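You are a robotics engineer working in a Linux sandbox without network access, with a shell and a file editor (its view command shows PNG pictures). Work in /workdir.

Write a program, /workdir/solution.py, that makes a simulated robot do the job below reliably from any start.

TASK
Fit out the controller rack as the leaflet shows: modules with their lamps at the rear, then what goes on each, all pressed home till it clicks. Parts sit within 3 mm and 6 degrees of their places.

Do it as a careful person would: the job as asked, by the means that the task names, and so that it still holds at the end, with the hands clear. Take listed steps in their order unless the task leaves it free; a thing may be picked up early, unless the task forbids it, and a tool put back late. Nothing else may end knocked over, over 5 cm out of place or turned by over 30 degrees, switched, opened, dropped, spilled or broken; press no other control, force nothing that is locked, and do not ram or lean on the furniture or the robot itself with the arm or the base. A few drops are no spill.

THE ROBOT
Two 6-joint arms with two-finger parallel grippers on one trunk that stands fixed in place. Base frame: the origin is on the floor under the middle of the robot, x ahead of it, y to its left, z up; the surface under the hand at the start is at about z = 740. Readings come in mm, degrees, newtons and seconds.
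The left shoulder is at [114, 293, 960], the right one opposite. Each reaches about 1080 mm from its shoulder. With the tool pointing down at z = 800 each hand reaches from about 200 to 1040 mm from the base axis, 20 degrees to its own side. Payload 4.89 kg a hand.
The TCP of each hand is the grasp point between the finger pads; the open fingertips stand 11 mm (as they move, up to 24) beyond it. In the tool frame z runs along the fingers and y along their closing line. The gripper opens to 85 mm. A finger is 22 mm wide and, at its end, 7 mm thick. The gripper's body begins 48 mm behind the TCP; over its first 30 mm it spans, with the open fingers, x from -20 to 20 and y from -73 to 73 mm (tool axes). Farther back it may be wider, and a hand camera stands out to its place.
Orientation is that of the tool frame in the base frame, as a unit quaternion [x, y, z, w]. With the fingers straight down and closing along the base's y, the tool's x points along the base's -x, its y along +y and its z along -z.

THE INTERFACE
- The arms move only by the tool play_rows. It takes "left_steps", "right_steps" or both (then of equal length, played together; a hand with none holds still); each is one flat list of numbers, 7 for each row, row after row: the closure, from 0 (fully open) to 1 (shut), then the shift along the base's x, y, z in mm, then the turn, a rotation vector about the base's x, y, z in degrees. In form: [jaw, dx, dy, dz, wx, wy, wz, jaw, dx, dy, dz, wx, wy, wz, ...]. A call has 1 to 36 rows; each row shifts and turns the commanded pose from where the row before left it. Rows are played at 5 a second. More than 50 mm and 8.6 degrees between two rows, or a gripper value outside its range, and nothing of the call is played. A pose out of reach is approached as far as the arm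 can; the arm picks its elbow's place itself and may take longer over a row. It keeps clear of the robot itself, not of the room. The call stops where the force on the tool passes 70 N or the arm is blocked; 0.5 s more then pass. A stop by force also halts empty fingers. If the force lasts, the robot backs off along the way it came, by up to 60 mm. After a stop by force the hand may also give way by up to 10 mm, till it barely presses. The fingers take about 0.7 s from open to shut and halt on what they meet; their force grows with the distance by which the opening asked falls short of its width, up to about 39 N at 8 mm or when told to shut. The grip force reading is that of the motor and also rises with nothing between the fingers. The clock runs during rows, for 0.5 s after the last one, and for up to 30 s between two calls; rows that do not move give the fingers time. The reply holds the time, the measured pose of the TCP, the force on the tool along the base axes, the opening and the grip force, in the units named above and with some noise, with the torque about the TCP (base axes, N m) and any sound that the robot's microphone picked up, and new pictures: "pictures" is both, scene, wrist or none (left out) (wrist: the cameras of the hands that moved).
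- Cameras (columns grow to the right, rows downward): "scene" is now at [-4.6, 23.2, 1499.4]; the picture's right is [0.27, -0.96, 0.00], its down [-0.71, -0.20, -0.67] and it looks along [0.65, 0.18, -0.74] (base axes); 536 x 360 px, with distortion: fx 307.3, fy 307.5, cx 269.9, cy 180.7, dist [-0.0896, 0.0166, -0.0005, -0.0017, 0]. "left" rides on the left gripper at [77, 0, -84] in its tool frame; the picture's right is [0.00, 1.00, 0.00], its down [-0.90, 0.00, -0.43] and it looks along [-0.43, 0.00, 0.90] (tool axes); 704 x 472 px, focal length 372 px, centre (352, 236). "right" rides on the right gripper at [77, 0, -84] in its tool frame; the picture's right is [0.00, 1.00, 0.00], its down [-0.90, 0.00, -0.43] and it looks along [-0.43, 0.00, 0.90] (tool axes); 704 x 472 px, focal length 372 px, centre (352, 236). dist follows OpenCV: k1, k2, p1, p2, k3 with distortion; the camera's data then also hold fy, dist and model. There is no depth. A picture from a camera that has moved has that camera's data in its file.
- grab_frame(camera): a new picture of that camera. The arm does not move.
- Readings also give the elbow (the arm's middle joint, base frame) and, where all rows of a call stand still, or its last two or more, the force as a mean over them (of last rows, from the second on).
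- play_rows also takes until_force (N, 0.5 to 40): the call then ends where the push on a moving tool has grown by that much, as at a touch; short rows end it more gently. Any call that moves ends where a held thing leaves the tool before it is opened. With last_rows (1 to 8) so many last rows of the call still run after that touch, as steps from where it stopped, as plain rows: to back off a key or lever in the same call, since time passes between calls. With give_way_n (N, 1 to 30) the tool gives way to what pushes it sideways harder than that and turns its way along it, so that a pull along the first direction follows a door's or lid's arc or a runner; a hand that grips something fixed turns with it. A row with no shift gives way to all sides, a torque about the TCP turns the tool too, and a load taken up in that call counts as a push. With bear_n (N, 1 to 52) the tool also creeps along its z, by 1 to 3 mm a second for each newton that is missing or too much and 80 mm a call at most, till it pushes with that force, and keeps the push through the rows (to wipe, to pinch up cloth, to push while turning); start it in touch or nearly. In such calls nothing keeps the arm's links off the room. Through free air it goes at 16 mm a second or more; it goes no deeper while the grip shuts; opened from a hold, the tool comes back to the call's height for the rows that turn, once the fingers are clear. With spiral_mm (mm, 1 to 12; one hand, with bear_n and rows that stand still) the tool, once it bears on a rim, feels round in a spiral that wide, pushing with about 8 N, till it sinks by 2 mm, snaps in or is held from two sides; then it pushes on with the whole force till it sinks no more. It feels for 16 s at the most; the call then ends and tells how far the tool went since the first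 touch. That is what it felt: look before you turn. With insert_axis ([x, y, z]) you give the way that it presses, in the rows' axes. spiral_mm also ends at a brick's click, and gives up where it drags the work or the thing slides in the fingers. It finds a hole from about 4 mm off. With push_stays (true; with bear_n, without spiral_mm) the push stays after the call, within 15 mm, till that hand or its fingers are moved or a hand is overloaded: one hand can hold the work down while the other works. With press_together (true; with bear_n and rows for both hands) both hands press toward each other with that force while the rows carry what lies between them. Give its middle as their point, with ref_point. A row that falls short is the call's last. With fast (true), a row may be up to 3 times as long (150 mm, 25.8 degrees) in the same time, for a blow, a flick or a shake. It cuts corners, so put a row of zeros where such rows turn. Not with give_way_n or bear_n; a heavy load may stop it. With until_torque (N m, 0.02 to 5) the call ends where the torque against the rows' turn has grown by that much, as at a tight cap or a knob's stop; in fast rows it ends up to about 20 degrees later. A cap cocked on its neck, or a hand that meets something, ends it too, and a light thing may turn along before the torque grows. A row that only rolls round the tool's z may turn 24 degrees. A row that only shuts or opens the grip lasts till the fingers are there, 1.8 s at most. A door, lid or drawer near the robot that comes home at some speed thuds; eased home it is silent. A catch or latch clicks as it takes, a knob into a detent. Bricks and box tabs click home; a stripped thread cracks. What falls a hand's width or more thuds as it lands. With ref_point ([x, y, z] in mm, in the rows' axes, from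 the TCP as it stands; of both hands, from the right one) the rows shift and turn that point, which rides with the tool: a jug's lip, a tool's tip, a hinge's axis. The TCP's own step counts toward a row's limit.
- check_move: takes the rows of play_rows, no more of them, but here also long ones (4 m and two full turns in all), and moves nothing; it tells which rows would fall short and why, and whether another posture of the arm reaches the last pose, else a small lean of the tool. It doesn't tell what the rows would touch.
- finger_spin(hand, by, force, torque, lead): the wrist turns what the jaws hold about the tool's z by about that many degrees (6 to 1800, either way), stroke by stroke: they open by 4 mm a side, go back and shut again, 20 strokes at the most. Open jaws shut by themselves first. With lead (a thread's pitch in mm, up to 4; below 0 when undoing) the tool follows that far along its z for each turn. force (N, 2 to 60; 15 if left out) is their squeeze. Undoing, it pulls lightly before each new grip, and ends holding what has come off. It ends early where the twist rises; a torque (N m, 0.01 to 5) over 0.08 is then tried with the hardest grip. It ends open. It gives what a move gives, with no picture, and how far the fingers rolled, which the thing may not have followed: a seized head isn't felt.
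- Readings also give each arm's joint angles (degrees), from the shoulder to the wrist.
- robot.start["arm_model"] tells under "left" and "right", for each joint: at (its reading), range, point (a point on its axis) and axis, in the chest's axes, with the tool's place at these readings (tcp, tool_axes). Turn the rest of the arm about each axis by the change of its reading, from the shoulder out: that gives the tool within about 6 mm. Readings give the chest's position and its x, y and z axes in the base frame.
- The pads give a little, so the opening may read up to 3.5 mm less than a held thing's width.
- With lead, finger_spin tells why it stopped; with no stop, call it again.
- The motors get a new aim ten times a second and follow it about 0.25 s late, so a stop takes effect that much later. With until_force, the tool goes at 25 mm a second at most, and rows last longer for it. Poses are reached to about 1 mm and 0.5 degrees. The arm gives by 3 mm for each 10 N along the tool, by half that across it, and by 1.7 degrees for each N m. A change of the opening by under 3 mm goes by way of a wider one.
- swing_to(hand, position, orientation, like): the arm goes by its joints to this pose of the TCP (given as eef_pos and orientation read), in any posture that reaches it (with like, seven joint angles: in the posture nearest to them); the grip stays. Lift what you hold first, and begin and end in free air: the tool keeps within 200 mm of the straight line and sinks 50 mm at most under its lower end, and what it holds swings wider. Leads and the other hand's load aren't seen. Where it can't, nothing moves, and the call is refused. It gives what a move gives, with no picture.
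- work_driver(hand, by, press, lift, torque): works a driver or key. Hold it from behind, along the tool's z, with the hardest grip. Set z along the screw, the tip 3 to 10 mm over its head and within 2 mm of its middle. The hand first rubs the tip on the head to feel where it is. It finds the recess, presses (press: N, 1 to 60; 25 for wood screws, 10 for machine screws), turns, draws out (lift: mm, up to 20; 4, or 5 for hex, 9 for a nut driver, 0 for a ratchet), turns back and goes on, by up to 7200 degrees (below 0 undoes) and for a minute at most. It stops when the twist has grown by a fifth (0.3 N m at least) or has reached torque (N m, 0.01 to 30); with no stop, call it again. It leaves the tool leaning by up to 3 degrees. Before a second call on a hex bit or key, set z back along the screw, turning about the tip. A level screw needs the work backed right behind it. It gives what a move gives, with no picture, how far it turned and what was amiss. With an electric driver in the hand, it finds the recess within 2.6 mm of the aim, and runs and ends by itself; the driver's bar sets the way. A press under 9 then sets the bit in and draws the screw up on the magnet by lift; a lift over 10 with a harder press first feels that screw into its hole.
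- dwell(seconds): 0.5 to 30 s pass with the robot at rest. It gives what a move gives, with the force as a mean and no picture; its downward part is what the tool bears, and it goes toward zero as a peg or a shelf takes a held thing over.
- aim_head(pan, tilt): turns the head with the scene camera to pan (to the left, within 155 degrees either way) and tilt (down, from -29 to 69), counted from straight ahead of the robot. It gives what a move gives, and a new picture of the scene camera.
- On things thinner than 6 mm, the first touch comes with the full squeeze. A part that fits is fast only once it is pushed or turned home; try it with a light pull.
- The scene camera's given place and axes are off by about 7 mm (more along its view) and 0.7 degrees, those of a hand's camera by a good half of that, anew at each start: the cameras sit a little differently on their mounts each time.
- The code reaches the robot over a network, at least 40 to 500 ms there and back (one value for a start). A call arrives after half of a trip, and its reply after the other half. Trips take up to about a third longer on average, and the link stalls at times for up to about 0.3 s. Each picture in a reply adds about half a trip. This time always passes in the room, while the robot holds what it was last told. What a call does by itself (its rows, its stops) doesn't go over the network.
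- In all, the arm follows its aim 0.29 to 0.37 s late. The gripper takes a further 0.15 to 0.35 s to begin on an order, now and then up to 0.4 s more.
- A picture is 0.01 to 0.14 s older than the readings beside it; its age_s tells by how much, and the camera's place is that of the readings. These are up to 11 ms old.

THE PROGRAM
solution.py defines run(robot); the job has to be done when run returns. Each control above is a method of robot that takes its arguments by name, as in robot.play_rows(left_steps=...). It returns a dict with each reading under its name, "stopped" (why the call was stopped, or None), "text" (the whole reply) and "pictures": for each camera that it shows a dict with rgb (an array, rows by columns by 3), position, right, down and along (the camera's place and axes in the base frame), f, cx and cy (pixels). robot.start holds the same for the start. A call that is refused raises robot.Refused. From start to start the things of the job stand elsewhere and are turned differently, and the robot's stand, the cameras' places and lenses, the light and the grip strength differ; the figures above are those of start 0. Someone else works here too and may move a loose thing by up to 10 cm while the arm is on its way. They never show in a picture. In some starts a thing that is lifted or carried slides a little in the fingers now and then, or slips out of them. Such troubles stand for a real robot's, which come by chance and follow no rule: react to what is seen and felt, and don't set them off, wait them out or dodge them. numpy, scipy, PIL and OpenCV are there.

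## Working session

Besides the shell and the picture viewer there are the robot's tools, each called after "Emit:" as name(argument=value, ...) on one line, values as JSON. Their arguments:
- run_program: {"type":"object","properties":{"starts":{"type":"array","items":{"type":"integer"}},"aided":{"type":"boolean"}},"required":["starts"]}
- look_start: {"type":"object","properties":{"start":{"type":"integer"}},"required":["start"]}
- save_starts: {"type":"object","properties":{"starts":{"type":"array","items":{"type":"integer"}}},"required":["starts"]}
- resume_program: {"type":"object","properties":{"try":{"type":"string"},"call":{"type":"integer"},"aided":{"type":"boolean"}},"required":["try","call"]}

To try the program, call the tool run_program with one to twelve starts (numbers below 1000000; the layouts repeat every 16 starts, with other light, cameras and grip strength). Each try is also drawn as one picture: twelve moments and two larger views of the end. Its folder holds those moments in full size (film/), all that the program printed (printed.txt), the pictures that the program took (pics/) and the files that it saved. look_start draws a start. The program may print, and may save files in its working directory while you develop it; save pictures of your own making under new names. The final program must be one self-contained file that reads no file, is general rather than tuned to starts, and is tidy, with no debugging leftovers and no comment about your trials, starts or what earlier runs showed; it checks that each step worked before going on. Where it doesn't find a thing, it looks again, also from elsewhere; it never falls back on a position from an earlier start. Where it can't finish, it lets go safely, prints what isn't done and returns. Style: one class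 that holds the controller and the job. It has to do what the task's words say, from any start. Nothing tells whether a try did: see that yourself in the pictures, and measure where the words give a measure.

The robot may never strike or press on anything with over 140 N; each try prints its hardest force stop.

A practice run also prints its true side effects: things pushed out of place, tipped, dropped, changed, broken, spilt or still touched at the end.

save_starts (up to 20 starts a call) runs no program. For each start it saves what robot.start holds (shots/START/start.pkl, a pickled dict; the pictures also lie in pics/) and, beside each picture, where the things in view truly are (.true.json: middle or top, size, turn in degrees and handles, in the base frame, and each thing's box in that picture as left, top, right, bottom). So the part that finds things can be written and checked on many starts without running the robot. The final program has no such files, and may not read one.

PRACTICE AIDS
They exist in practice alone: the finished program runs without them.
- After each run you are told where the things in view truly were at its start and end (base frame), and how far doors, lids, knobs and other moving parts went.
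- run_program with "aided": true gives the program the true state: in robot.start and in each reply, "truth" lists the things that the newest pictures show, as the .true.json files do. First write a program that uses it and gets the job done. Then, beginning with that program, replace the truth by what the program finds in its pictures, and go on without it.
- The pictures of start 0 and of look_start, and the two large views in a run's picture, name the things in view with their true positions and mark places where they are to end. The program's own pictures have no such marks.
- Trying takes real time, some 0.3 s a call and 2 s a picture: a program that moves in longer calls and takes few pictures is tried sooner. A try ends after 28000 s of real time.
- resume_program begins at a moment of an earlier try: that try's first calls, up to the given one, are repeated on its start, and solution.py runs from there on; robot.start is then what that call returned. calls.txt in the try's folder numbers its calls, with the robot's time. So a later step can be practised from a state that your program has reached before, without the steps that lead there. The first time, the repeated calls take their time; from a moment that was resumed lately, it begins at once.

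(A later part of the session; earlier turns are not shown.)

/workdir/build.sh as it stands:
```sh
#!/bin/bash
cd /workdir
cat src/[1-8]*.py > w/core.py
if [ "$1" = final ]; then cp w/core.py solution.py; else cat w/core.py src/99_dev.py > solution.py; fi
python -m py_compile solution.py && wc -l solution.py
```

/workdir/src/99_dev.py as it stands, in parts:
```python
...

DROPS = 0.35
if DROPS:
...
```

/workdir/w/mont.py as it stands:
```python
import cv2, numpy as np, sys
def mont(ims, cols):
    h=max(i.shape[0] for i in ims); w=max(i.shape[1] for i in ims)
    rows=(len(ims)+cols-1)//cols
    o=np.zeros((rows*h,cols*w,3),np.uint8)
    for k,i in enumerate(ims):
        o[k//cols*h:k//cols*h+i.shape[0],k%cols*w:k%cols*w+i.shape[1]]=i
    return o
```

Emit:
run_program(starts=[36,37,38,40,42,43,47,51], aided=true)

```text
start 36: the program ran to its end; ended at 1978 s after 832 calls; force stops 0; side effects: none; picture: runs/017_start36/film.png
truly, at the start (base frame, mm): power module middle [523.0, 369.0, 774.0], turned -82.0 degrees; processor module middle [732.0, 260.0, 782.0], turned -90.0 degrees; input module middle [793.0, 311.0, 774.0], turned 175.0 degrees; output module middle [691.0, 436.0, 782.0], turned 40.0 degrees; analogue module middle [682.0, 144.0, 782.0], turned 105.0 degrees; counter module middle [733.0, 340.0, 782.0], turned -90.0 degrees; power connector middle [786.0, 153.0, 755.0], turned -76.0 degrees; memory cartridge middle [664.0, 513.0, 751.0], turned -99.0 degrees; terminal block middle [550.0, 280.0, 751.0], turned -78.0 degrees; terminal block middle [770.0, 459.0, 759.0], turned 12.0 degrees; terminal block middle [770.0, 530.0, 751.0], turned -154.0 degrees; terminal block middle [628.0, 431.0, 759.0],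 turned 121.0 degrees; controller rack middle [695.0, -35.0, 756.0], turned -90.0 degrees; controller leaflet middle [929.0, 103.0, 873.0], turned -93.0 degrees; hose plug middle [798.0, -372.0, 746.0], turned -90.0 degrees; hose plug middle [798.0, -408.0, 746.0], turned 90.0 degrees
truly, at the end (base frame, mm): power module middle [695.0, 52.0, 798.0], turned -89.0 degrees; processor module middle [695.0, -3.0, 798.0], turned -90.0 degrees; input module middle [532.0, 30.0, 774.0], turned -90.0 degrees; output module middle [695.0, -75.0, 798.0], turned -90.0 degrees; analogue module middle [695.0, -104.0, 798.0], turned -90.0 degrees; counter module middle [695.0, -133.0, 798.0], turned -90.0 degrees; power connector middle [690.0, 52.0, 837.0], turned -89.0 degrees; memory cartridge middle [690.0, -3.0, 837.0], turned -90.0 degrees; terminal block middle [690.0, -104.0, 837.0], turned -90.0 degrees; terminal block middle [688.0, -47.0, 775.0], turned -101.0 degrees; terminal block middle [690.0, -133.0, 837.0], turned 90.0 degrees
Not done: the input module is not home in its place.
Not done: the terminal block is not home in its place.
Not done: the terminal block is not home in its place.
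cpu 365 pics 273 rss 327

start 37: the program ran to its end; ended at 1813 s after 827 calls; force stops 0; side effects: pc out top on the floor; picture: runs/017_start37/film.png
truly, at the start (base frame, mm): power module middle [583.0, 303.0, 782.0], turned -90.0 degrees; processor module middle [617.0, 111.0, 782.0], turned 175.0 degrees; input module middle [694.0, 242.0, 774.0], turned 54.0 degrees; output module middle [697.0, 352.0, 774.0], turned -68.0 degrees; analogue module middle [564.0, 68.0, 782.0], turned 180.0 degrees; counter module middle [510.0, 283.0, 782.0], turned 118.0 degrees; power connector middle [458.0, 469.0, 751.0], turned 126.0 degrees; memory cartridge middle [451.0, 2.0, 751.0], turned 34.0 degrees; terminal block middle [596.0, 370.0, 759.0], turned 159.0 degrees; terminal block middle [371.0, 225.0, 751.0], turned -86.0 degrees; terminal block middle [452.0, 402.0, 746.0], turned -173.0 degrees; terminal block middle [430.0, -38.0, 751.0], turned 99.0 degrees; controller leaflet middle [794.0, -23.0, 873.0], turned -87.0 degrees; controller rack middle [545.0, -135.0, 756.0], turned -90.0 degrees; module board middle [535.0, 210.0, 744.0], turned -90.0 degrees; hose plug middle [648.0, 442.0, 746.0], turned 90.0 degrees
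truly, at the end (base frame, mm): power module middle [545.0, -48.0, 798.0], turned -90.0 degrees; processor module middle [545.0, -103.0, 798.0], turned -90.0 degrees; input module middle [545.0, -147.0, 798.0], turned -90.0 degrees; output module middle [545.0, -176.0, 798.0], turned -90.0 degrees; analogue module middle [545.0, -204.0, 798.0], turned -90.0 degrees; counter module middle [545.0, -233.0, 798.0], turned -90.0 degrees; power connector middle [540.0, -48.0, 837.0], turned 90.0 degrees; memory cartridge middle [540.0, -103.0, 837.0], turned -90.0 degrees; terminal block middle [604.0, -198.0, 760.0], turned -23.0 degrees; terminal block middle [540.0, -147.0, 837.0], turned 90.0 degrees; terminal block middle [540.0, -204.0, 837.0], turned -90.0 degrees; hose plug middle [648.0, -472.0, 746.0], turned -90.0 degrees; hose plug middle [648.0, -508.0, 746.0], turned 90.0 degrees; module board middle [535.0, 210.0, 744.0], turned -90.0 degrees; hose plug middle [648.0, -537.0, 746.0], turned -90.0 degrees
Not done: the terminal block is not home in its place.
Not done: the terminal block is not home in its place.
cpu 391 pics 287 rss 337

start 38: the program ran to its end; ended at 1308 s after 635 calls; force stops 0; side effects: pc count top on the floor; picture: runs/017_start38/film.png
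truly, at the start (base frame, mm): power module middle [652.0, 327.0, 782.0], turned 147.0 degrees; processor module middle [711.0, 117.0, 782.0], turned -18.0 degrees; input module middle [733.0, 188.0, 782.0], turned -90.0 degrees; output module middle [873.0, 249.0, 774.0], turned -58.0 degrees; analogue module middle [808.0, 82.0, 774.0], turned 10.0 degrees; counter module middle [733.0, 240.0, 782.0], turned -90.0 degrees; power connector middle [606.0, 40.0, 759.0], turned 50.0 degrees; memory cartridge middle [556.0, 23.0, 751.0], turned 14.0 degrees; terminal block middle [739.0, 35.0, 759.0], turned -54.0 degrees; terminal block middle [784.0, 140.0, 756.0], turned -78.0 degrees; terminal block middle [773.0, 287.0, 759.0], turned -169.0 degrees; terminal block middle [557.0, 157.0, 751.0], turned 63.0 degrees; controller rack middle [695.0, -135.0, 756.0], turned -90.0 degrees; module board middle [685.0, 210.0, 744.0], turned -90.0 degrees; hose plug middle [798.0, 442.0, 746.0], turned 90.0 degrees; hose plug middle [798.0, 478.0, 746.0], turned -90.0 degrees
truly, at the end (base frame, mm): power module middle [695.0, -48.0, 798.0], turned -90.0 degrees; processor module middle [695.0, -103.0, 798.0], turned -90.0 degrees; input module middle [695.0, -147.0, 798.0], turned -90.0 degrees; output module middle [695.0, -175.0, 798.0], turned -90.0 degrees; analogue module middle [695.0, -205.0, 798.0], turned -90.0 degrees; counter module middle [695.0, -233.0, 798.0], turned -90.0 degrees; power connector middle [690.0, -48.0, 837.0], turned 90.0 degrees; memory cartridge middle [690.0, -103.0, 837.0], turned 90.0 degrees; terminal block middle [690.0, -205.0, 837.0], turned 90.0 degrees; terminal block middle [690.0, -147.0, 837.0], turned 90.0 degrees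; terminal block middle [690.0, -233.0, 837.0], turned 90.0 degrees; terminal block middle [300.0, -307.0, 6.0], turned -10.0 degrees
Not done: the terminal block is not home in its place.
cpu 266 pics 199 rss 298

start 40: the program ran to its end; ended at 1499 s after 694 calls; force stops 0; side effects: none; picture: runs/017_start40/film.png
truly, at the start (base frame, mm): power module middle [849.0, 393.0, 774.0], turned 70.0 degrees; processor module middle [754.0, 139.0, 778.0], turned 1.0 degrees; input module middle [683.0, 238.0, 782.0], turned -90.0 degrees; output module middle [654.0, 391.0, 782.0], turned 162.0 degrees; analogue module middle [653.0, 106.0, 782.0], turned 146.0 degrees; counter module middle [706.0, 360.0, 782.0], turned -12.0 degrees; power connector middle [607.0, 315.0, 759.0], turned -100.0 degrees; memory cartridge middle [495.0, 491.0, 751.0], turned -68.0 degrees; terminal block middle [609.0, 203.0, 759.0], turned -29.0 degrees; terminal block middle [508.0, 15.0, 751.0], turned 83.0 degrees; terminal block middle [477.0, 383.0, 751.0], turned -61.0 degrees; terminal block middle [550.0, 307.0, 759.0], turned 159.0 degrees; controller rack middle [645.0, -85.0, 756.0], turned -90.0 degrees; controller leaflet middle [893.0, 21.0, 873.0], turned -88.0 degrees; module board middle [635.0, 260.0, 744.0], turned -90.0 degrees
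truly, at the end (base frame, mm): power module middle [645.0, 2.0, 798.0], turned -90.0 degrees; processor module middle [645.0, -53.0, 798.0], turned -90.0 degrees; input module middle [645.0, -97.0, 798.0], turned -90.0 degrees; output module middle [645.0, -126.0, 798.0], turned -90.0 degrees; analogue module middle [645.0, -154.0, 798.0], turned -90.0 degrees; counter module middle [645.0, -183.0, 798.0], turned -90.0 degrees; power connector middle [640.0, 2.0, 837.0], turned 90.0 degrees; memory cartridge middle [640.0, -53.0, 837.0], turned 90.0 degrees; terminal block middle [640.0, -155.0, 837.0], turned 91.0 degrees; terminal block middle [640.0, -97.0, 837.0], turned 90.0 degrees; terminal block middle [640.0, -125.0, 837.0], turned -91.0 degrees; terminal block middle [640.0, -184.0, 837.0], turned 90.0 degrees
cpu 193 pics 178 rss 297

start 42: the program ran to its end; ended at 2135 s after 961 calls; force stops 0; side effects: pc count top on the floor; picture: runs/017_start42/film.png
truly, at the start (base frame, mm): power module middle [701.0, 288.0, 782.0], turned 76.0 degrees; processor module middle [714.0, 119.0, 782.0], turned -17.0 degrees; input module middle [683.0, 188.0, 782.0], turned -90.0 degrees; output module middle [785.0, 348.0, 774.0], turned -128.0 degrees; analogue module middle [621.0, 70.0, 782.0], turned -141.0 degrees; counter module middle [804.0, 223.0, 774.0], turned -82.0 degrees; power connector middle [710.0, 59.0, 759.0], turned -118.0 degrees; memory cartridge middle [617.0, 345.0, 759.0], turned 11.0 degrees; terminal block middle [534.0, 325.0, 756.0], turned -68.0 degrees; terminal block middle [494.0, 111.0, 751.0], turned -104.0 degrees; terminal block middle [531.0, 156.0, 755.0], turned 112.0 degrees;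 terminal block middle [546.0, 207.0, 759.0], turned 38.0 degrees; controller rack middle [645.0, -135.0, 756.0], turned -90.0 degrees; controller leaflet middle [874.0, -25.0, 873.0], turned -91.0 degrees; module board middle [635.0, 210.0, 744.0], turned -90.0 degrees; hose plug middle [748.0, 442.0, 746.0], turned 90.0 degrees
truly, at the end (base frame, mm): power module middle [645.0, -48.0, 798.0], turned -90.0 degrees; processor module middle [645.0, -103.0, 798.0], turned -90.0 degrees; input module middle [645.0, -147.0, 798.0], turned -90.0 degrees; output module middle [645.0, -175.0, 798.0], turned -90.0 degrees; analogue module middle [645.0, -204.0, 798.0], turned -89.0 degrees; counter module middle [645.0, -233.0, 798.0], turned -90.0 degrees; power connector middle [640.0, -48.0, 837.0], turned -90.0 degrees; memory cartridge middle [640.0, -103.0, 837.0], turned -90.0 degrees; terminal block middle [534.0, 325.0, 756.0], turned -68.0 degrees; terminal block middle [640.0, -233.0, 837.0], turned 90.0 degrees; terminal block middle [531.0, 156.0, 755.0], turned 112.0 degrees; terminal block middle [274.0, 96.0, 6.0], turned -115.0 degrees
Not done: the terminal block is not home in its place.
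Not done: the terminal block is not home in its place.
Not done: the terminal block is not home in its place.
cpu 376 pics 309 rss 298

start 43: the program ran to its end; ended at 1681 s after 921 calls; force stops 0; side effects: none; picture: runs/017_start43/film.png
truly, at the start (base frame, mm): power module middle [705.0, 315.0, 778.0], turned -84.0 degrees; processor module middle [608.0, 140.0, 782.0], turned 16.0 degrees; input module middle [755.0, 248.0, 774.0], turned 95.0 degrees; output module middle [566.0, 376.0, 782.0], turned -129.0 degrees; analogue module middle [657.0, 66.0, 782.0], turned -57.0 degrees; counter module middle [618.0, 274.0, 782.0], turned -126.0 degrees; power connector middle [652.0, 486.0, 751.0], turned -168.0 degrees; memory cartridge middle [461.0, 300.0, 751.0], turned -77.0 degrees; terminal block middle [777.0, 289.0, 751.0], turned -93.0 degrees; terminal block middle [700.0, 145.0, 751.0], turned 169.0 degrees; terminal block middle [451.0, 197.0, 751.0], turned -98.0 degrees; terminal block middle [496.0, 262.0, 759.0], turned -160.0 degrees; controller rack middle [595.0, -135.0, 756.0], turned -90.0 degrees; module board middle [585.0, 210.0, 744.0], turned -90.0 degrees; controller leaflet middle [840.0, -41.0, 873.0], turned -89.0 degrees; hose plug middle [698.0, 442.0, 746.0], turned 90.0 degrees
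truly, at the end (base frame, mm): power module middle [595.0, -48.0, 798.0], turned -90.0 degrees; processor module middle [595.0, -103.0, 798.0], turned -89.0 degrees; input module middle [595.0, -147.0, 798.0], turned -90.0 degrees; output module middle [595.0, -175.0, 798.0], turned -90.0 degrees; analogue module middle [595.0, -204.0, 798.0], turned -90.0 degrees; counter module middle [595.0, -233.0, 798.0], turned -90.0 degrees; power connector middle [590.0, -47.0, 837.0], turned 90.0 degrees; memory cartridge middle [590.0, -102.0, 837.0], turned -90.0 degrees; terminal block middle [590.0, -233.0, 837.0], turned 90.0 degrees; terminal block middle [590.0, -175.0, 837.0], turned 90.0 degrees; terminal block middle [590.0, -204.0, 837.0], turned 91.0 degrees; terminal block middle [590.0, -147.0, 837.0], turned -89.0 degrees
cpu 254 pics 238 rss 297

start 47: the program ran to its end; ended at 1290 s after 750 calls; force stops 0; side effects: none; picture: runs/017_start47/film.png
truly, at the start (base frame, mm): power module middle [643.0, 368.0, 782.0], turned 157.0 degrees; processor module middle [733.0, 171.0, 782.0], turned -90.0 degrees; input module middle [703.0, 290.0, 782.0], turned -122.0 degrees; output module middle [700.0, 513.0, 774.0], turned -116.0 degrees; analogue module middle [756.0, 93.0, 782.0], turned 120.0 degrees; counter module middle [878.0, 334.0, 774.0], turned 123.0 degrees; power connector middle [571.0, 280.0, 747.0], turned 104.0 degrees; memory cartridge middle [945.0, 374.0, 751.0], turned 57.0 degrees; terminal block middle [596.0, 506.0, 751.0], turned 84.0 degrees; terminal block middle [484.0, 188.0, 751.0], turned -119.0 degrees; terminal block middle [672.0, 86.0, 759.0], turned 13.0 degrees; terminal block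 middle [557.0, 191.0, 751.0], turned -141.0 degrees; controller rack middle [695.0, -85.0, 756.0], turned -90.0 degrees; module board middle [685.0, 260.0, 744.0], turned -90.0 degrees; hose plug middle [798.0, 492.0, 746.0], turned 90.0 degrees; hose plug middle [798.0, 528.0, 746.0], turned -90.0 degrees
truly, at the end (base frame, mm): power module middle [695.0, 2.0, 798.0], turned -90.0 degrees; processor module middle [695.0, -53.0, 798.0], turned -90.0 degrees; input module middle [695.0, -97.0, 798.0], turned -90.0 degrees; output module middle [695.0, -126.0, 798.0], turned -90.0 degrees; analogue module middle [695.0, -154.0, 798.0], turned -90.0 degrees; counter module middle [695.0, -183.0, 798.0], turned -90.0 degrees; power connector middle [690.0, 2.0, 837.0], turned -91.0 degrees; memory cartridge middle [690.0, -53.0, 837.0], turned 90.0 degrees; terminal block middle [690.0, -96.0, 837.0], turned 90.0 degrees; terminal block middle [690.0, -183.0, 837.0], turned 90.0 degrees; terminal block middle [690.0, -155.0, 837.0], turned 91.0 degrees; terminal block middle [690.0, -126.0, 837.0], turned 90.0 degrees
cpu 185 pics 182 rss 297

start 51: the program ran to its end; ended at 1179 s after 657 calls; force stops 0; side effects: none; picture: runs/017_start51/film.png
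truly, at the start (base frame, mm): power module middle [651.0, 414.0, 782.0], turned -89.0 degrees; processor module middle [674.0, 132.0, 782.0], turned 94.0 degrees; input module middle [661.0, 243.0, 782.0], turned 75.0 degrees; output module middle [555.0, 500.0, 774.0], turned -101.0 degrees; analogue module middle [589.0, 110.0, 782.0], turned -19.0 degrees; counter module middle [633.0, 290.0, 782.0], turned -90.0 degrees; power connector middle [498.0, 181.0, 759.0], turned -168.0 degrees; memory cartridge middle [565.0, 336.0, 759.0], turned 1.0 degrees; terminal block middle [468.0, 251.0, 751.0], turned 9.0 degrees; terminal block middle [696.0, 204.0, 746.0], turned -88.0 degrees; terminal block middle [483.0, 112.0, 756.0], turned -101.0 degrees; terminal block middle [544.0, 402.0, 759.0], turned 2.0 degrees; controller rack middle [595.0, -85.0, 756.0], turned -90.0 degrees; controller leaflet middle [834.0, 24.0, 873.0], turned -91.0 degrees; module board middle [585.0, 260.0, 744.0], turned -90.0 degrees; hose plug middle [698.0, 492.0, 746.0], turned 90.0 degrees
truly, at the end (base frame, mm): power module middle [595.0, 2.0, 798.0], turned -90.0 degrees; processor module middle [595.0, -53.0, 798.0], turned -90.0 degrees; input module middle [595.0, -97.0, 798.0], turned -90.0 degrees; output module middle [595.0, -125.0, 798.0], turned -90.0 degrees; analogue module middle [595.0, -154.0, 798.0], turned -90.0 degrees; counter module middle [595.0, -183.0, 798.0], turned -90.0 degrees; power connector middle [590.0, 2.0, 837.0], turned 90.0 degrees; memory cartridge middle [590.0, -53.0, 837.0], turned -90.0 degrees; terminal block middle [590.0, -183.0, 837.0], turned 90.0 degrees; terminal block middle [590.0, -97.0, 837.0], turned 89.0 degrees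; terminal block middle [590.0, -154.0, 837.0], turned -90.0 degrees; terminal block middle [590.0, -125.0, 837.0], turned -90.0 degrees
cpu 185 pics 172 rss 297
```

```bash
cd /workdir && sed -i 's/^DROPS = 0.35$/DROPS = 0/' src/99_dev.py && ./build.sh && cat w/tv.py && for s in 36 37 38 42; do echo == $s; grep -n -E "DROPPING|LOST|thud|pop|surveyed|CAPPED|NONE|FAILED" runs/017_start$s/trace.txt | cut -c1-220 | head -50; done
```

```text
1742 solution.py
"""tv.py RUN [from to] : condensed trace"""
import sys,re
f=open(f'/workdir/runs/{sys.argv[1]}/trace.txt').read().splitlines()
a,b=(float(sys.argv[2]),float(sys.argv[3])) if len(sys.argv)>3 else (0,1e9)
full=len(sys.argv)>4
def short(l):
    l=re.sub(r'(\d)\.0\b',r'\1',l); l=l.replace(', ',',').replace('-0,','0,').replace('-0]','0]')
    for x,y in (('terminal block','TB'),(' module',''),('memory cartridge','cart'),('power connector','conn'),('true tilt','tt'),('heard: ',''),('until_force','uf')): l=l.replace(x,y)
    return re.sub(' +',' ',l).strip()
for l in f:
    m=re.match(r'\s*([\d.]+) c',l)
    if not m: print(l[:150]); continue
    if not a<=float(m.group(1))<=b: continue
    s=short(l)
    if ' rack t' in s:
        items=re.findall(r'(\w{3})\[([^\]]*)\](?:/(\S+))?',s); out=[]
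        for n,o,t in items:
            o=list(map(float,o.split(','))); tt=list(map(float,t.split(','))) if t else [0]*4
            if (o[0]**2+o[1]**2)**.5>1.7 or o[2]>1.7 or abs(tt[0])>1.5 or tt[2]>0 or tt[3]>1: out.append(f'{n}{o}/{t}'.replace(' ',''))
        if out or full: print(' '.join(s.split()[:3]),'rack',*out)
        continue
    if not full:
        if re.search(r' (fit|shift|line True|confirm True|pick True|press True|grip True) ',s) or "'snap'" in s or "{'uf': 3}" in s or 'SEATED' in s: continue
        if ' plan t' in s: s=re.sub(r' (open|rel) \d+| at \S+| t [\d.]+','',s)
    print(s[:200])
== 36
15: 108.3 c46 p22 surveyed t 42 []
53: 285.8 c121 p40 DROPPING input module [712.0, 9.0, 901.0]
54: 290.5 c123 p40 LOST input module [712.0, 11.0, 923.0]
57: 303.5 c130 p43 surveyed t 6 []
65: 349.2 c145 p49 LOST input module [791.0, -30.0, 751.0]
67: 372.4 c152 p52 surveyed t 9 []
70: 395.0 c158 p55 LOST input module [791.0, -31.0, 751.0]
75: 539.1 c212 p80 surveyed t 33 []
77: 554.4 c216 p82 LOST input module [792.0, -31.0, 753.0]
79: 574.0 c222 p85 surveyed t 2 []
81: 583.6 c226 p87 LOST input module [792.0, -31.0, 753.0]
83: 604.0 c233 p90 surveyed t 4 []
85: 618.2 c237 p92 LOST input module [791.0, -31.0, 751.0]
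87: 632.5 c243 p95 surveyed t 15 []
89: 659.8 c247 p97 LOST input module [791.0, -31.0, 751.0]
91: 674.0 c253 p100 surveyed t 2 []
94: 692.9 c259 p103 LOST input module [791.0, -31.0, 753.0]
96: 709.6 c265 p106 surveyed t 12 []
99: 742.6 c271 p109 LOST input module [791.0, -32.0, 751.0]
103: 834.3 c309 p128 surveyed t 28 []
128: 994.6 c375 p144 DROPPING output module [695.0, 6.0, 909.0]
129: 999.1 c377 p144 LOST output module [694.0, 5.0, 925.0]
132:1012.9 c384 p147 surveyed t 3 []
189:1281.4 c509 p176    ! {} the held thing left the tool; the comman ['heard: thud'] [726.7, 231.7, 938.0] [0.8, 2.0, -1.7] 0.0
190:1281.4 c509 p176 DROPPING counter module [727.0, 231.0, 910.0]
191:1285.5 c511 p176 LOST counter module [726.0, 231.0, 940.0]
194:1298.7 c518 p179 surveyed t 2 []
216:1392.5 c562 p190 DROPPING terminal block [700.0, -18.0, 870.0]
217:1394.3 c563 p190    ! {}  ['heard: thud'] [699.2, -17.5, 894.6] [0.2, -0.4, 0.3] 19.5
218:1396.3 c564 p190 LOST terminal block [699.0, -18.0, 895.0]
221:1411.4 c571 p193 surveyed t 2 []
223:1419.2 c575 p195 plan t 3.5 NONE
225:1429.1 c579 p197 plan t 2.8 NONE
227:1438.0 c583 p199 plan t 3.5 NONE
233:1469.0 c595 p205 plan t 4.4 NONE
235:1480.3 c599 p207 plan t 3.0 NONE
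237:1489.5 c603 p209 plan t 2.9 NONE
243:1520.5 c615 p215 plan t 4.2 NONE
245:1531.5 c619 p217 plan t 3.5 NONE
251:1562.8 c631 p223 plan t 4.4 NONE
253:1574.4 c635 p225 plan t 3.1 NONE
255:1583.7 c639 p227 plan t 3.4 NONE
274:1676.7 c682 p238 DROPPING terminal block [690.0, -123.0, 888.0]
275:1680.8 c684 p238 LOST terminal block [690.0, -124.0, 909.0]
278:1693.8 c691 p241 surveyed t 6 []
319:1843.0 c765 p256 DROPPING memory cartridge [688.0, 14.0, 870.0]
320:1847.0 c767 p256 LOST memory cartridge [688.0, 15.0, 894.0]
323:1860.2 c774 p259 surveyed t 1 []
== 37
15:  85.4 c45 p22 surveyed t 23 []
37: 177.2 c89 p33 DROPPING processor module [566.0, -38.0, 881.0]
38: 181.3 c91 p33 LOST processor module [567.0, -38.0, 895.0]
41: 192.7 c98 p36 surveyed t 5 []
170: 686.1 c367 p99 DROPPING terminal block [502.0, -87.0, 882.0]
171: 687.6 c368 p99    ! {}  ['heard: thud, thud, thud'] [502.3, -87.8, 906.6] [-0.3, -1.2, 0.0] 41.6
172: 689.6 c369 p99 LOST terminal block [502.0, -88.0, 907.0]
175: 704.5 c376 p102 surveyed t 5 []
177: 713.7 c380 p104 LOST terminal block [591.0, -24.0, 746.0]
179: 727.4 c386 p107 surveyed t 6 []
182: 743.5 c392 p110 LOST terminal block [562.0, -96.0, 819.0]
184: 760.4 c399 p113 surveyed t 6 []
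187: 776.5 c405 p116 LOST terminal block [560.0, -96.0, 822.0]
189: 791.5 c412 p119 surveyed t 5 []
191: 803.1 c416 p121 LOST terminal block [533.0, -119.0, 779.0]
194: 867.3 c442 p132 surveyed t 16 []
196: 884.2 c446 p134 LOST terminal block [549.0, -39.0, 780.0]
201:1023.6 c502 p159 surveyed t 42 ['terminal block']
203:1047.0 c508 p162 surveyed t 8 []
205:1061.2 c512 p164 LOST terminal block [587.0, -243.0, 753.0]
207:1073.2 c518 p167 surveyed t 6 []
209:1087.5 c522 p169 LOST terminal block [573.0, -109.0, 772.0]
211:1100.2 c528 p172 surveyed t 7 []
229:1180.1 c566 p183 DROPPING terminal block [546.0, -165.0, 891.0]
230:1183.8 c568 p183 LOST terminal block [546.0, -164.0, 914.0]
233:1194.2 c575 p186 surveyed t 8 []
235:1208.9 c579 p188 LOST terminal block [588.0, -83.0, 758.0]
239:1303.7 c620 p207 surveyed t 27 []
241:1323.2 c624 p209 LOST terminal block [537.0, -126.0, 766.0]
244:1367.9 c647 p220 surveyed t 14 []
246:1383.1 c651 p222 LOST terminal block [561.0, -43.0, 818.0]
248:1401.8 c658 p225 surveyed t 6 []
257:1468.1 c678 p232 LOST terminal block [606.0, -192.0, 754.0]
261:1486.3 c686 p235 surveyed t 6 []
270:1551.9 c706 p242 LOST terminal block [606.0, -192.0, 754.0]
276:1631.9 c747 p261 surveyed t 25 []
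278:1647.8 c751 p263 plan t 3.6 NONE
280:1657.5 c755 p265 plan t 3.1 NONE
282:1668.1 c759 p267 plan t 4.2 NONE
284:1679.3 c763 p269 plan t 3.2 NONE
286:1689.8 c767 p271 plan t 4.3 NONE
288:1701.1 c771 p273 plan t 3.7 NONE
== 38
15:  82.3 c45 p22 surveyed t 39 []
134: 506.2 c275 p75 DROPPING terminal block [675.0, -139.0, 882.0]
135: 509.9 c277 p75    ! {}  ['heard: thud'] [675.0, -141.6, 903.4] [0.2, 0.2, 0.9] 0.1
136: 509.9 c277 p75 LOST terminal block [675.0, -142.0, 903.0]
139: 520.2 c284 p78 surveyed t 6 []
145: 548.8 c296 p84 plan t 4.6 NONE
151: 589.1 c309 p90 plan t 6.1 NONE
157: 630.5 c321 p96 plan t 6.2 NONE
163: 669.7 c333 p102 plan t 6.0 NONE
169: 702.8 c345 p108 plan t 6.2 NONE
175: 741.7 c357 p114 plan t 5.7 NONE
177: 757.6 c361 p116 LOST terminal block [716.0, -233.0, 809.0]
179: 767.8 c367 p119 surveyed t 6 []
181: 782.3 c371 p121 LOST terminal block [714.0, -220.0, 823.0]
183: 793.1 c377 p124 surveyed t 5 []
185: 806.7 c381 p126 LOST terminal block [711.0, -194.0, 826.0]
187: 816.9 c387 p129 surveyed t 5 []
189: 824.8 c391 p131 LOST terminal block [738.0, -208.0, 773.0]
191: 834.6 c397 p134 surveyed t 5 []
193: 847.8 c401 p136 LOST terminal block [721.0, -219.0, 815.0]
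195: 857.1 c407 p139 surveyed t 2 []
200: 881.1 c419 p143 DROPPING terminal block [710.0, -109.0, 890.0]
201: 884.8 c421 p143 LOST terminal block [707.0, -110.0, 914.0]
204: 896.8 c428 p146 surveyed t 2 []
265:1172.6 c569 p181 DROPPING power connector [618.0, 26.0, 836.0]
266:1174.2 c570 p181    ! {}  ['heard: thud'] [618.5, 25.8, 860.9] [1.0, -0.6, 0.1] 21.9
267:1176.1 c571 p181 LOST power connector [618.0, 26.0, 861.0]
270:1187.2 c578 p184 surveyed t 2 []
== 42
15:  97.2 c45 p22 surveyed t 27 []
37: 205.5 c88 p33 DROPPING processor module [675.0, -0.0, 910.0]
38: 209.8 c90 p33 LOST processor module [675.0, -0.0, 932.0]
40: 224.4 c97 p36 LOST power connector [710.0, 59.0, 759.0]
43: 224.4 c97 p36 surveyed t 2 []
57: 304.9 c136 p45   TRAVEL FAILED left [483.0, -57.0, 811.0] [-1.6, 4.4, -15.2, -0.3, 0.1, 0.2]
58: 304.9 c136 p45 LOST processor module [485.0, -61.0, 826.0]
61: 335.2 c148 p48 surveyed t 2 []
83: 417.2 c193 p59 DROPPING input module [649.0, -110.0, 880.0]
84: 424.3 c196 p59 DROPPING input module [561.0, -73.0, 901.0]
85: 426.2 c197 p59    ! {}  ['heard: thud'] [561.3, -73.1, 923.8] [0.6, 0.5, -0.3] 64.1
86: 428.7 c198 p59 LOST input module [561.0, -73.0, 924.0]
89: 440.4 c205 p62 surveyed t 2 []
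96: 477.3 c223 p67 LOST input module [482.0, 29.0, 857.0]
99: 490.2 c230 p70 surveyed t 2 []
121: 571.2 c273 p81 DROPPING output module [670.0, -79.0, 900.0]
122: 575.4 c275 p81 LOST output module [670.0, -83.0, 916.0]
125: 586.7 c282 p84 surveyed t 3 []
152: 739.8 c351 p102    ! {} the held thing left the tool; the comman ['heard: thud'] [554.1, -98.9, 919.0] [-0.3, 0.3, 0.0] 0.2
153: 739.8 c351 p102   TRAVEL FAILED left [646.0, -179.0, 892.0] [91.4, -80.2, -27.2, 11.7, -11.1, 100.2]
154: 739.8 c351 p102 LOST output module [554.0, -99.0, 919.0]
157: 760.7 c359 p105 surveyed t 3 []
172: 831.3 c392 p114   TRAVEL FAILED left [482.0, -19.0, 807.0] [13.8, 5.4, -29.4, -14.8, 82.2, 53.7]
173: 831.3 c392 p114 LOST output module [468.0, -25.0, 836.0]
176: 852.3 c401 p117 surveyed t 2 []
224:1046.0 c502 p140 DROPPING counter module [654.0, -213.0, 901.0]
225:1050.3 c504 p140 LOST counter module [654.0, -213.0, 923.0]
228:1061.7 c511 p143 surveyed t 3 []
274:1291.6 c618 p169 DROPPING terminal block [615.0, -51.0, 863.0]
275:1293.5 c619 p169    ! {}  ['heard: thud'] [615.2, -51.0, 885.7] [0.0, -0.1, -0.3] 20.3
276:1295.6 c620 p169 LOST terminal block [615.0, -51.0, 886.0]
279:1308.5 c627 p172 surveyed t 6 []
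281:1323.6 c631 p174 LOST terminal block [693.0, -213.0, 768.0]
283:1334.6 c637 p177 surveyed t 6 []
285:1346.8 c641 p179 LOST terminal block [665.0, -179.0, 788.0]
287:1365.7 c648 p182 surveyed t 5 []
289:1376.8 c652 p184 LOST terminal block [665.0, -157.0, 816.0]
291:1394.6 c659 p187 surveyed t 6 []
293:1407.1 c663 p189 LOST terminal block [616.0, -45.0, 754.0]
295:1428.1 c670 p192 surveyed t 5 []
300:1459.3 c680 p197 LOST terminal block [665.0, -207.0, 798.0]
302:1477.4 c687 p200 surveyed t 6 []
304:1490.4 c691 p202 LOST terminal block [656.0, -132.0, 771.0]
306:1501.1 c697 p205 surveyed t 6 []
312:1538.2 c709 p211 plan t 4.4 NONE
318:1580.8 c722 p217 plan t 5.4 NONE
322:1609.5 c730 p221 LOST terminal block [661.0, -230.0, 809.0]
324:1623.6 c736 p224 surveyed t 5 []
326:1636.3 c740 p226 LOST terminal block [662.0, -194.0, 821.0]
328:1647.5 c746 p229 surveyed t 6 []
```

```bash
cd /workdir && python w/tv.py 017_start38 500 900 full | cut -c1-170 | head -80; echo; python w/tv.py 017_start36 280 850 full | cut -c1-170 | head -70
```

```text
501.4 c273 p75 pick True w 33.8 gf 27.8 ([-0.7,0,0,0,-0.3,0],'TB [558,156,751] yaw -117 tilt 0 | err [-0.4,-1.2,-0.5] dyaw -0 tt 0')
506.2 c275 p75 DROPPING TB [675,-139,882]
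509.9 c277 p75 ! {} ['thud'] [675,-141.6,903.4] [0.2,0.2,0.9] 0.1
509.9 c277 p75 LOST TB [675,-142,903]
509.9 c277 p75 transfer TB False
520.2 c284 p78 fit TB [718,-221,811] yaw -178 tilt 2 | err [27.9,-73.9,-25.8] dyaw -88.1 tt 0 q 0.67 ev 0.00
520.2 c284 p78 surveyed t 6 []
532.2 c288 p80 fit TB [717,-234,808] yaw 180 tilt 88 | err [27.3,-86.5,-28.6] dyaw 89.5 tt 0 q 0.74 ev 0.00
534.9 c290 p81 fit TB [716,-235,809] yaw -1 tilt 91 | err [25.8,-87.5,-28] dyaw 89.1 tt 0 q 0.71 ev 0.00
541 c292 p82 fit TB [716,-235,809] yaw -1 tilt 89 | err [25.9,-87.6,-28] dyaw 89 tt 0 q 0.84 ev 0.00
543.1 c294 p83 fit TB [716,-235,809] yaw 179 tilt 89 | err [25.8,-87.5,-28] dyaw 89.2 tt 0 q 0.85 ev 0.00
548.8 c296 p84 fit TB [716,-235,809] yaw -1 tilt 89 | err [26.1,-87.6,-28] dyaw 89 tt 0 q 0.84 ev 0.00
548.8 c296 p84 plan t 4.6 NONE
562.7 c300 p86 fit TB [716,-236,809] yaw -180 tilt 84 | err [26.2,-88.7,-27.9] dyaw -89.9 tt 0 q 0.71 ev 0.00
572.7 c303 p87 fit TB [718,-235,809] yaw -0 tilt 87 | err [27.6,-88,-28.5] dyaw 89.8 tt 0 q 0.82 ev 0.01
577.4 c305 p88 fit TB [717,-233,808] yaw -180 tilt 92 | err [27.4,-86.4,-28.5] dyaw -89.6 tt 0 q 0.69 ev 0.01
583.2 c307 p89 fit TB [718,-235,809] yaw -180 tilt 89 | err [27.6,-87.7,-28.3] dyaw -89.5 tt 0 q 0.70 ev 0.01
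589.1 c309 p90 fit TB [717,-235,809] yaw 0 tilt 88 | err [26.8,-87.6,-28.1] dyaw -89.7 tt 0 q 0.73 ev 0.00
589.1 c309 p90 plan t 6.1 NONE
606 c313 p92 fit TB [716,-235,809] yaw 179 tilt 89 | err [25.8,-87.7,-28] dyaw 89.5 tt 0 q 0.81 ev 0.00
610 c315 p93 fit TB [718,-233,809] yaw -0 tilt 92 | err [27.7,-86.5,-28.3] dyaw 89.8 tt 0 q 0.68 ev 0.01
619.4 c317 p94 fit TB [718,-233,809] yaw 180 tilt 92 | err [27.7,-86.4,-28.2] dyaw 89.5 tt 0 q 0.68 ev 0.01
624.2 c319 p95 fit TB [718,-233,809] yaw -0 tilt 88 | err [27.7,-86.5,-28.3] dyaw 89.8 tt 0 q 0.74 ev -0.01
630.5 c321 p96 fit TB [716,-233,809] yaw 180 tilt 87 | err [26.4,-86,-28.1] dyaw 89.9 tt 0 q 0.75 ev 0.00
630.5 c321 p96 plan t 6.2 NONE
646.7 c325 p98 fit TB [717,-235,809] yaw -1 tilt 91 | err [27.1,-87.7,-28.4] dyaw 89.2 tt 0 q 0.88 ev 0.00
651.4 c327 p99 fit TB [718,-234,809] yaw -0 tilt 92 | err [27.9,-86.6,-28.4] dyaw 89.9 tt 0 q 0.86 ev 0.01
660.1 c329 p100 fit TB [718,-234,809] yaw -0 tilt 92 | err [27.9,-86.6,-28.4] dyaw 89.9 tt 0 q 0.86 ev 0.01
664.2 c331 p101 fit TB [718,-234,808] yaw -0 tilt 92 | err [27.9,-86.6,-28.5] dyaw 89.9 tt 0 q 0.91 ev 0.01
669.7 c333 p102 fit TB [718,-234,809] yaw -0 tilt 92 | err [27.8,-86.6,-28.5] dyaw 90 tt 0 q 0.76 ev 0.01
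669.7 c333 p102 plan t 6 NONE
686.1 c337 p104 fit TB [716,-233,808] yaw -1 tilt 86 | err [26.1,-85.9,-28.7] dyaw 89 tt 0 q 0.70 ev 0.00
688.7 c339 p105 fit TB [716,-233,808] yaw 176 tilt 86 | err [25.7,-86.2,-28.7] dyaw 85.8 tt 0 q 0.56 ev 0.00
694.1 c341 p106 fit TB [716,-235,809] yaw 0 tilt 91 | err [25.8,-87.7,-27.8] dyaw -89.7 tt 0 q 0.79 ev 0.00
697.2 c343 p107 fit TB [716,-235,809] yaw 1 tilt 88 | err [26,-87.8,-27.9] dyaw -88.6 tt 0 q 0.80 ev 0.00
702.8 c345 p108 fit TB [716,-235,809] yaw -179 tilt 88 | err [25.9,-87.9,-27.9] dyaw -89.4 tt 0 q 0.73 ev 0.00
702.8 c345 p108 plan t 6.2 NONE
718.7 c349 p110 fit TB [716,-234,809] yaw 179 tilt 91 | err [26.4,-87.3,-28] dyaw 89.3 tt 0 q 0.88 ev 0.00
723.4 c351 p111 fit TB [718,-234,808] yaw -179 tilt 91 | err [27.8,-86.6,-28.5] dyaw -89.1 tt 0 q 0.88 ev -0.00
732.1 c353 p112 fit TB [718,-234,809] yaw 0 tilt 91 | err [27.8,-86.6,-28.4] dyaw -89.5 tt 0 q 0.89 ev -0.00
736.1 c355 p113 fit TB [718,-234,809] yaw -179 tilt 91 | err [27.8,-86.6,-28.5] dyaw -89.4 tt 0 q 0.91 ev -0.00
741.7 c357 p114 fit TB [716,-233,809] yaw 179 tilt 87 | err [26.4,-86,-28.1] dyaw 89.4 tt 0 q 0.72 ev 0.00
741.7 c357 p114 plan t 5.7 NONE
757.6 c361 p116 fit TB [721,-236,808] yaw -177 tilt 80 | err [31.1,-88.5,-29.2] dyaw -87.5 tt 0 q 0.50 ev 0.00
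757.6 c361 p116 LOST TB [716,-233,809]
767.8 c367 p119 fit TB [714,-220,823] yaw -178 tilt 57 | err [24,-73.2,-14] dyaw -87.5 tt 0 q 0.59 ev 0.14
767.8 c367 p119 surveyed t 6 []
782.3 c371 p121 fit TB [713,-221,824] yaw -1 tilt 126 | err [23,-74.1,-13.3] dyaw 88.8 tt 0 q 0.53 ev 0.27
782.3 c371 p121 LOST TB [714,-220,823]
793.1 c377 p124 fit TB [711,-194,826] yaw 8 tilt 126 | err [20.9,-47.1,-10.8] dyaw -82.4 tt 0 q 0.58 ev 0.26
793.1 c377 p124 surveyed t 5 []
806.7 c381 p126 fit TB [712,-196,823] yaw 8 tilt 48 | err [22.1,-48.6,-14.3] dyaw -82.5 tt 0 q 0.54 ev 0.32
806.7 c381 p126 LOST TB [711,-194,826]
816.9 c387 p129 fit TB [738,-208,773] yaw -100 tilt 89 | err [48.3,-61.2,-63.9] dyaw -9.5 tt 0 q 0.62 ev -0.00
816.9 c387 p129 surveyed t 5 []
824.8 c391 p131 fit TB [737,-195,794] yaw 59 tilt 92 | err [47.5,-47.6,-43.3] dyaw -31.3 tt 0 q 0.29 ev -0.01
824.8 c391 p131 LOST TB [738,-208,773]
834.6 c397 p134 fit TB [721,-219,815] yaw 179 tilt 36 | err [31.2,-72.2,-21.6] dyaw 89 tt 0 q 0.72 ev 0.00
834.6 c397 p134 surveyed t 5 []
847.8 c401 p136 fit TB [721,-219,816] yaw 5 tilt 149 | err [31.1,-71.5,-21.2] dyaw -84.8 tt 0 q 0.25 ev 0.05
847.8 c401 p136 LOST TB [721,-219,815]
857.1 c407 p139 fit TB [716,-176,808] yaw 1 tilt 89 | err [25.8,-29.4,-28.6] dyaw -88.6 tt 0 q 0.93 ev 0.00
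857.1 c407 p139 surveyed t 2 []
864.3 c411 p141 fit TB [739,34,759] yaw -54 tilt 0 | err [-0.1,-0.6,-0.5] dyaw 0.1 tt 0 q 0.85 ev 2.20
864.3 c411 p141 plan t 3 TB left HOME cost 3.4 w 12 open 28 rel 22 askew 0 tilt 0/0 at [0,-2,0] target [690,-206,837]
871.8 c414 p142 confirm True TB [739,35,759] yaw -54 tilt 0 | err [0.2,-0.5,-0.5] dyaw -0.1 tt 0 sup 0.94
877.1 c417 p143 pick True w 12.2 gf 27.9 ([-0.9,0,0.2,0,-0.3,0],'TB [739,34,759] yaw -54 tilt 0 | err [0.2,-0.6,-0.5] dyaw -0.1 tt 1')
881.1 c419 p143 DROPPING TB [710,-109,890]
884.8 c421 p143 LOST TB [707,-110,914]
884.8 c421 p143 transfer TB False
896.8 c428 p146 fit TB [820,-167,746] yaw -171 tilt 90 | err [0,-0.9,-0.5] dyaw -10.5 tt 90 q 0.92 ev 1.29
896.8 c428 p146 surveyed t 2 []

285.8 c121 p40 DROPPING input [712,9,901]
290.5 c123 p40 LOST input [712,11,923]
290.5 c123 p40 transfer input False
303.5 c130 p43 fit input [795,-31,751] yaw -37 tilt 90 | err [1,0.1,-3.2] dyaw 3.9 tt 87 q 0.57 ev 0.00
303.5 c130 p43 surveyed t 6 []
315.9 c134 p45 fit input [795,-31,753] yaw -39 tilt 87 | err [0.5,-0.3,-0.5] dyaw 2.1 tt 87 q 0.98 ev 0.00
325.6 c136 p46 fit input [794,-31,751] yaw -37 tilt 90 | err [0.2,0.4,-3.2] dyaw 4.1 tt 87 q 0.57 ev 1.21
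325.6 c136 p46 plan t 1.6 input left bench cost 4.1 w 56 open 72 rel 66 askew 90 tilt 0/0 at [3,0,0] target [533,60,751]
337.1 c139 p47 confirm False input [794,-30,751] yaw -37 tilt 90 | err [0.2,0.5,-3.2] dyaw 4 tt 87 sup 0.39
337.1 c139 p47 pick False w 71.7 gf 0.1 False
337.1 c139 p47 transfer input False
349.2 c145 p49 fit input [795,-31,751] yaw -39 tilt 90 | err [0.8,-0.4,-3.2] dyaw 1.8 tt 87 q 0.30 ev 0.00
349.2 c145 p49 LOST input [791,-30,751]
372.4 c152 p52 fit input [794,-31,751] yaw 145 tilt 90 | err [0.4,0.4,-3.2] dyaw -173.6 tt 87 q 0.76 ev 0.00
372.4 c152 p52 surveyed t 9 []
388.7 c156 p54 fit input [794,-31,754] yaw -41 tilt 87 | err [0.5,-0.1,-0.4] dyaw -0.2 tt 87 q 0.95 ev 0.00
395 c158 p55 fit input [794,-31,751] yaw 142 tilt 90 | err [0,-0.1,-3.2] dyaw -177.4 tt 87 q 0.41 ev 1.29
395 c158 p55 LOST input [791,-31,751]
413.7 c164 p58 fit input [794,-31,751] yaw -38 tilt 90 | err [0.1,-0.3,-3.2] dyaw 2.8 tt 87 q 0.47 ev 0.00
448.7 c181 p66 fit input [794,-31,751] yaw 143 tilt 90 | err [0.3,-0.2,-3.2] dyaw -176.1 tt 87 q 0.49 ev 0.00
490.2 c197 p74 fit input [794,-31,751] yaw 139 tilt 90 | err [0.3,-0.4,-3.2] dyaw 179.7 tt 87 q 0.50 ev 0.00
539.1 c212 p80 fit input [795,-31,754] yaw -33 tilt 87 | err [0.9,0.2,-0.5] dyaw 7.5 tt 87 q 0.93 ev 0.00
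539.1 c212 p80 surveyed t 33 []
554.4 c216 p82 fit input [795,-31,751] yaw 140 tilt 90 | err [1.2,-0.4,-3.2] dyaw -178.8 tt 87 q 0.49 ev 0.00
554.4 c216 p82 LOST input [792,-31,753]
574 c222 p85 fit input [795,-31,754] yaw -38 tilt 87 | err [0.9,0,-0.4] dyaw 2.8 tt 87 q 0.90 ev 0.74
574 c222 p85 surveyed t 2 []
583.6 c226 p87 fit input [795,-31,751] yaw 140 tilt 90 | err [1,-0.5,-3.2] dyaw -179.3 tt 87 q 0.49 ev 0.00
583.6 c226 p87 LOST input [792,-31,753]
604 c233 p90 fit input [794,-31,751] yaw -38 tilt 90 | err [0.2,0.4,-3.2] dyaw 3 tt 87 q 0.77 ev 0.00
604 c233 p90 surveyed t 4 []
618.2 c237 p92 fit input [795,-31,751] yaw -39 tilt 90 | err [0.9,-0.5,-3.2] dyaw 1.7 tt 87 q 0.38 ev 0.00
618.2 c237 p92 LOST input [791,-31,751]
632.5 c243 p95 fit input [794,-31,751] yaw 136 tilt 90 | err [0.1,0,-3.2] dyaw 176.7 tt 87 q 0.62 ev 0.00
632.5 c243 p95 surveyed t 15 []
659.8 c247 p97 fit input [795,-31,751] yaw 139 tilt 90 | err [1,-0.5,-3.2] dyaw -179.7 tt 87 q 0.47 ev 0.00
659.8 c247 p97 LOST input [791,-31,751]
674 c253 p100 fit input [794,-31,753] yaw -42 tilt 87 | err [0.4,-0.1,-0.5] dyaw -1.1 tt 87 q 0.93 ev 0.44
674 c253 p100 surveyed t 2 []
686.7 c257 p102 fit input [795,-31,753] yaw -39 tilt 87 | err [0.6,-0.3,-0.5] dyaw 1.6 tt 87 q 0.96 ev 0.00
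692.9 c259 p103 fit input [794,-31,751] yaw -38 tilt 90 | err [0.2,-0.1,-3.2] dyaw 3 tt 87 q 0.42 ev 1.00
692.9 c259 p103 LOST input [791,-31,753]
709.6 c265 p106 fit input [794,-32,751] yaw 136 tilt 90 | err [-0.1,-1,-3.2] dyaw 177.4 tt 87 q 0.56 ev 0.00
709.6 c265 p106 surveyed t 12 []
731.2 c269 p108 fit input [795,-30,751] yaw 142 tilt 90 | err [1.5,1.1,-3.2] dyaw -177.1 tt 87 q 0.72 ev 0.00
742.6 c271 p109 fit input [794,-31,751] yaw 142 tilt 90 | err [-0.1,0.3,-3.2] dyaw -177 tt 87 q 0.46 ev 1.29
742.6 c271 p109 LOST input [791,-32,751]
760.6 c277 p112 fit input [795,-31,751] yaw 142 tilt 90 | err [0.6,0,-3.2] dyaw -177.3 tt 87 q 0.53 ev 0.00
797.8 c293 p120 fit input [795,-31,751] yaw -40 tilt 90 | err [0.6,-0.3,-3.2] dyaw 0.6 tt 87 q 0.51 ev 0.00
834.3 c309 p128 fit input [795,-31,754] yaw -45 tilt 88 | err [0.6,0,-0.4] dyaw -4.2 tt 87 q 0.91 ev 0.00
834.3 c309 p128 surveyed t 28 []
849.9 c313 p130 fit input [795,-31,754] yaw -41 tilt 87 | err [0.6,-0.1,-0.3] dyaw 0.3 tt 87 q 0.96 ev 0.00
```

```bash
cd /workdir && ls runs/017_start38/pics | sed -n 140,200p | tr '\n' ' '; cat w/replay.py w/rl.py | head -80
```

```text
276_left.png 279_left.json 279_left.png 283_left.json 283_left.png 296_left.json 296_left.png 298_left.json 298_left.png 301_left.json 301_left.png 303_left.json 303_left.png 306_left.json 306_left.png 309_left.json 309_left.png 317_left.json 317_left.png 319_left.json 319_left.png 321_left.json 321_left.png 323_left.json 323_left.png 325_left.json 325_left.png 327_left.json 327_left.png 330_left.json 330_left.png 332_left.json 332_left.png 334_left.json 334_left.png 336_left.json 336_left.png 338_left.json 338_left.png 342_left.json 342_left.png 344_left.json 344_left.png 346_left.json 346_left.png 348_left.json 348_left.png 350_left.json 350_left.png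 353_left.json 353_left.png 355_left.json 355_left.png 357_left.json 357_left.png 359_left.json 359_left.png 361_left.json 361_left.png 364_left.json 364_left.png """replay.py RUN N... : replays a run offline with its own solution.py and pickles the job's state before call N+1"""
import sys,os,pickle,inspect; sys.path.insert(0,'/workdir/w')
import rl
run=sys.argv[1]; marks=set(map(int,sys.argv[2:])); D=rl.load_run(run)
G={'__name__':'sol'}; exec(compile(open(f'/workdir/runs/{run}/solution.py').read(),'sol','exec'),G)
class Done(BaseException): pass
class Fake:
    start=D['start']; n=0
    class Refused(Exception): pass
    def __getattr__(self,name):
        def call(**kw):
            if self.n in marks:
                loc={}
                for f in inspect.stack()[::-1]:
                    loc.update({k:v for k,v in f.frame.f_locals.items() if k in('plan','part','views','view')})
                st={k:v for k,v in job.__dict__.items() if k not in('robot','overview')}
                for v in loc.get('views',[]): v.__dict__.pop('cells',None)
                pickle.dump((st,loc),open(f'/tmp/{run}_{self.n}.pkl','wb')); print('saved',self.n,flush=True)
                if self.n==max(marks): raise Done
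            n,k,r=D['log'][self.n]; self.n+=1
            assert n==name,(self.n,n,name)
            r=dict(r); r['pictures']={c:dict(p,rgb=rl.rgb_of(p)) for c,p in r['pictures'].items()}
            return r
        return call
G['PROXY']=G['Proxy'](Fake()); job=G['Job'](G['PROXY'])
import resource
try: job.work()
except Done: pass
print('maxrss MB',resource.getrusage(resource.RUSAGE_SELF).ru_maxrss/1024)
import sys,time,pickle,glob,os; sys.path.insert(0,'/workdir/w')
exec(compile(open('/workdir/w/core.py').read(),'/workdir/w/core.py','exec'))
from mont import mont
def load_run(run):
    D=pickle.load(open(f'/workdir/runs/{run}/log.pkl','rb')); pics=[]
    for i,(n,k,r) in enumerate(D['log']):
        for c,p in r['pictures'].items():
            p['file']=f'/workdir/runs/{run}/pics/{i+1:03d}_{c}.png'; p['call']=i+1; p['cam']=c; p['truth']=r.get('truth'); pics.append(p)
    files=[f for f in sorted(glob.glob(f'/workdir/runs/{run}/pics/*.png'),key=lambda f:int(os.path.basename(f).split('_')[0])) if not os.path.basename(f).startswith('000')]
    assert len(files)==len(pics),(len(files),len(pics))
    for p,f in zip(pics,files): p['file']=f
    D['pics']=pics
    return D
def rgb_of(p):
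    im=cv2.imread(p['file'])[...,::-1].copy(); assert int(im.sum())==p['sum'],p['file']; return im
def draw(v,boxes,col=(255,255,255),im=None):
    im=np.clip(v.rgb,0,255).astype(np.uint8) if im is None else im
    for F,h in boxes:
        uv=np.clip(project(v,apply(F,CORNERS*h)),-3000,3000)
        for a,b in EDGES: cv2.line(im,tuple((uv[a]*16).astype(int)),tuple((uv[b]*16).astype(int)),col,1,cv2.LINE_AA,4)
    return im
def state(run,n):
    st,loc=pickle.load(open(f'/tmp/{run}_{n}.pkl','rb')); j=Job(Record(start=pickle.load(open(f'/workdir/runs/{run}/log.pkl','rb'))['start']))
    j.__dict__.update(st); j.hues=Job(j.robot).hues; return j,Record(**loc)
```

```bash
cd /workdir/w && (OMP_NUM_THREADS=1 timeout 560 python replay.py 017_start38 284 296 > r38.out 2>&1 & OMP_NUM_THREADS=1 timeout 560 python replay.py 017_start37 751 > r37.out 2>&1; wait; cat r38.out r37.out)
```

```text
Traceback (most recent call last):
  File "/workdir/w/replay.py", line 27, in <module>
    try: job.work()
         ~~~~~~~~^^
  File "sol", line 1601, in work
  File "sol", line 1585, in advance
  File "sol", line 1670, in outer
  File "sol", line 1500, in transfer
  File "sol", line 1438, in bring
  File "sol", line 1737, in dropping
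  File "sol", line 755, in move
  File "sol", line 1670, in outer
  File "sol", line 737, in play
  File "sol", line 1637, in call
  File "/workdir/w/replay.py", line 21, in call
    assert n==name,(self.n,n,name)
           ^^^^^^^
AssertionError: (88, 'grab_frame', 'play_rows')
Traceback (most recent call last):
  File "/workdir/w/replay.py", line 27, in <module>
    try: job.work()
         ~~~~~~~~^^
  File "sol", line 1601, in work
  File "sol", line 1585, in advance
  File "sol", line 1670, in outer
  File "sol", line 1500, in transfer
  File "sol", line 1438, in bring
  File "sol", line 1737, in dropping
  File "sol", line 755, in move
  File "sol", line 1670, in outer
  File "sol", line 737, in play
  File "sol", line 1637, in call
  File "/workdir/w/replay.py", line 21, in call
    assert n==name,(self.n,n,name)
           ^^^^^^^
AssertionError: (58, 'grab_frame', 'play_rows')
```

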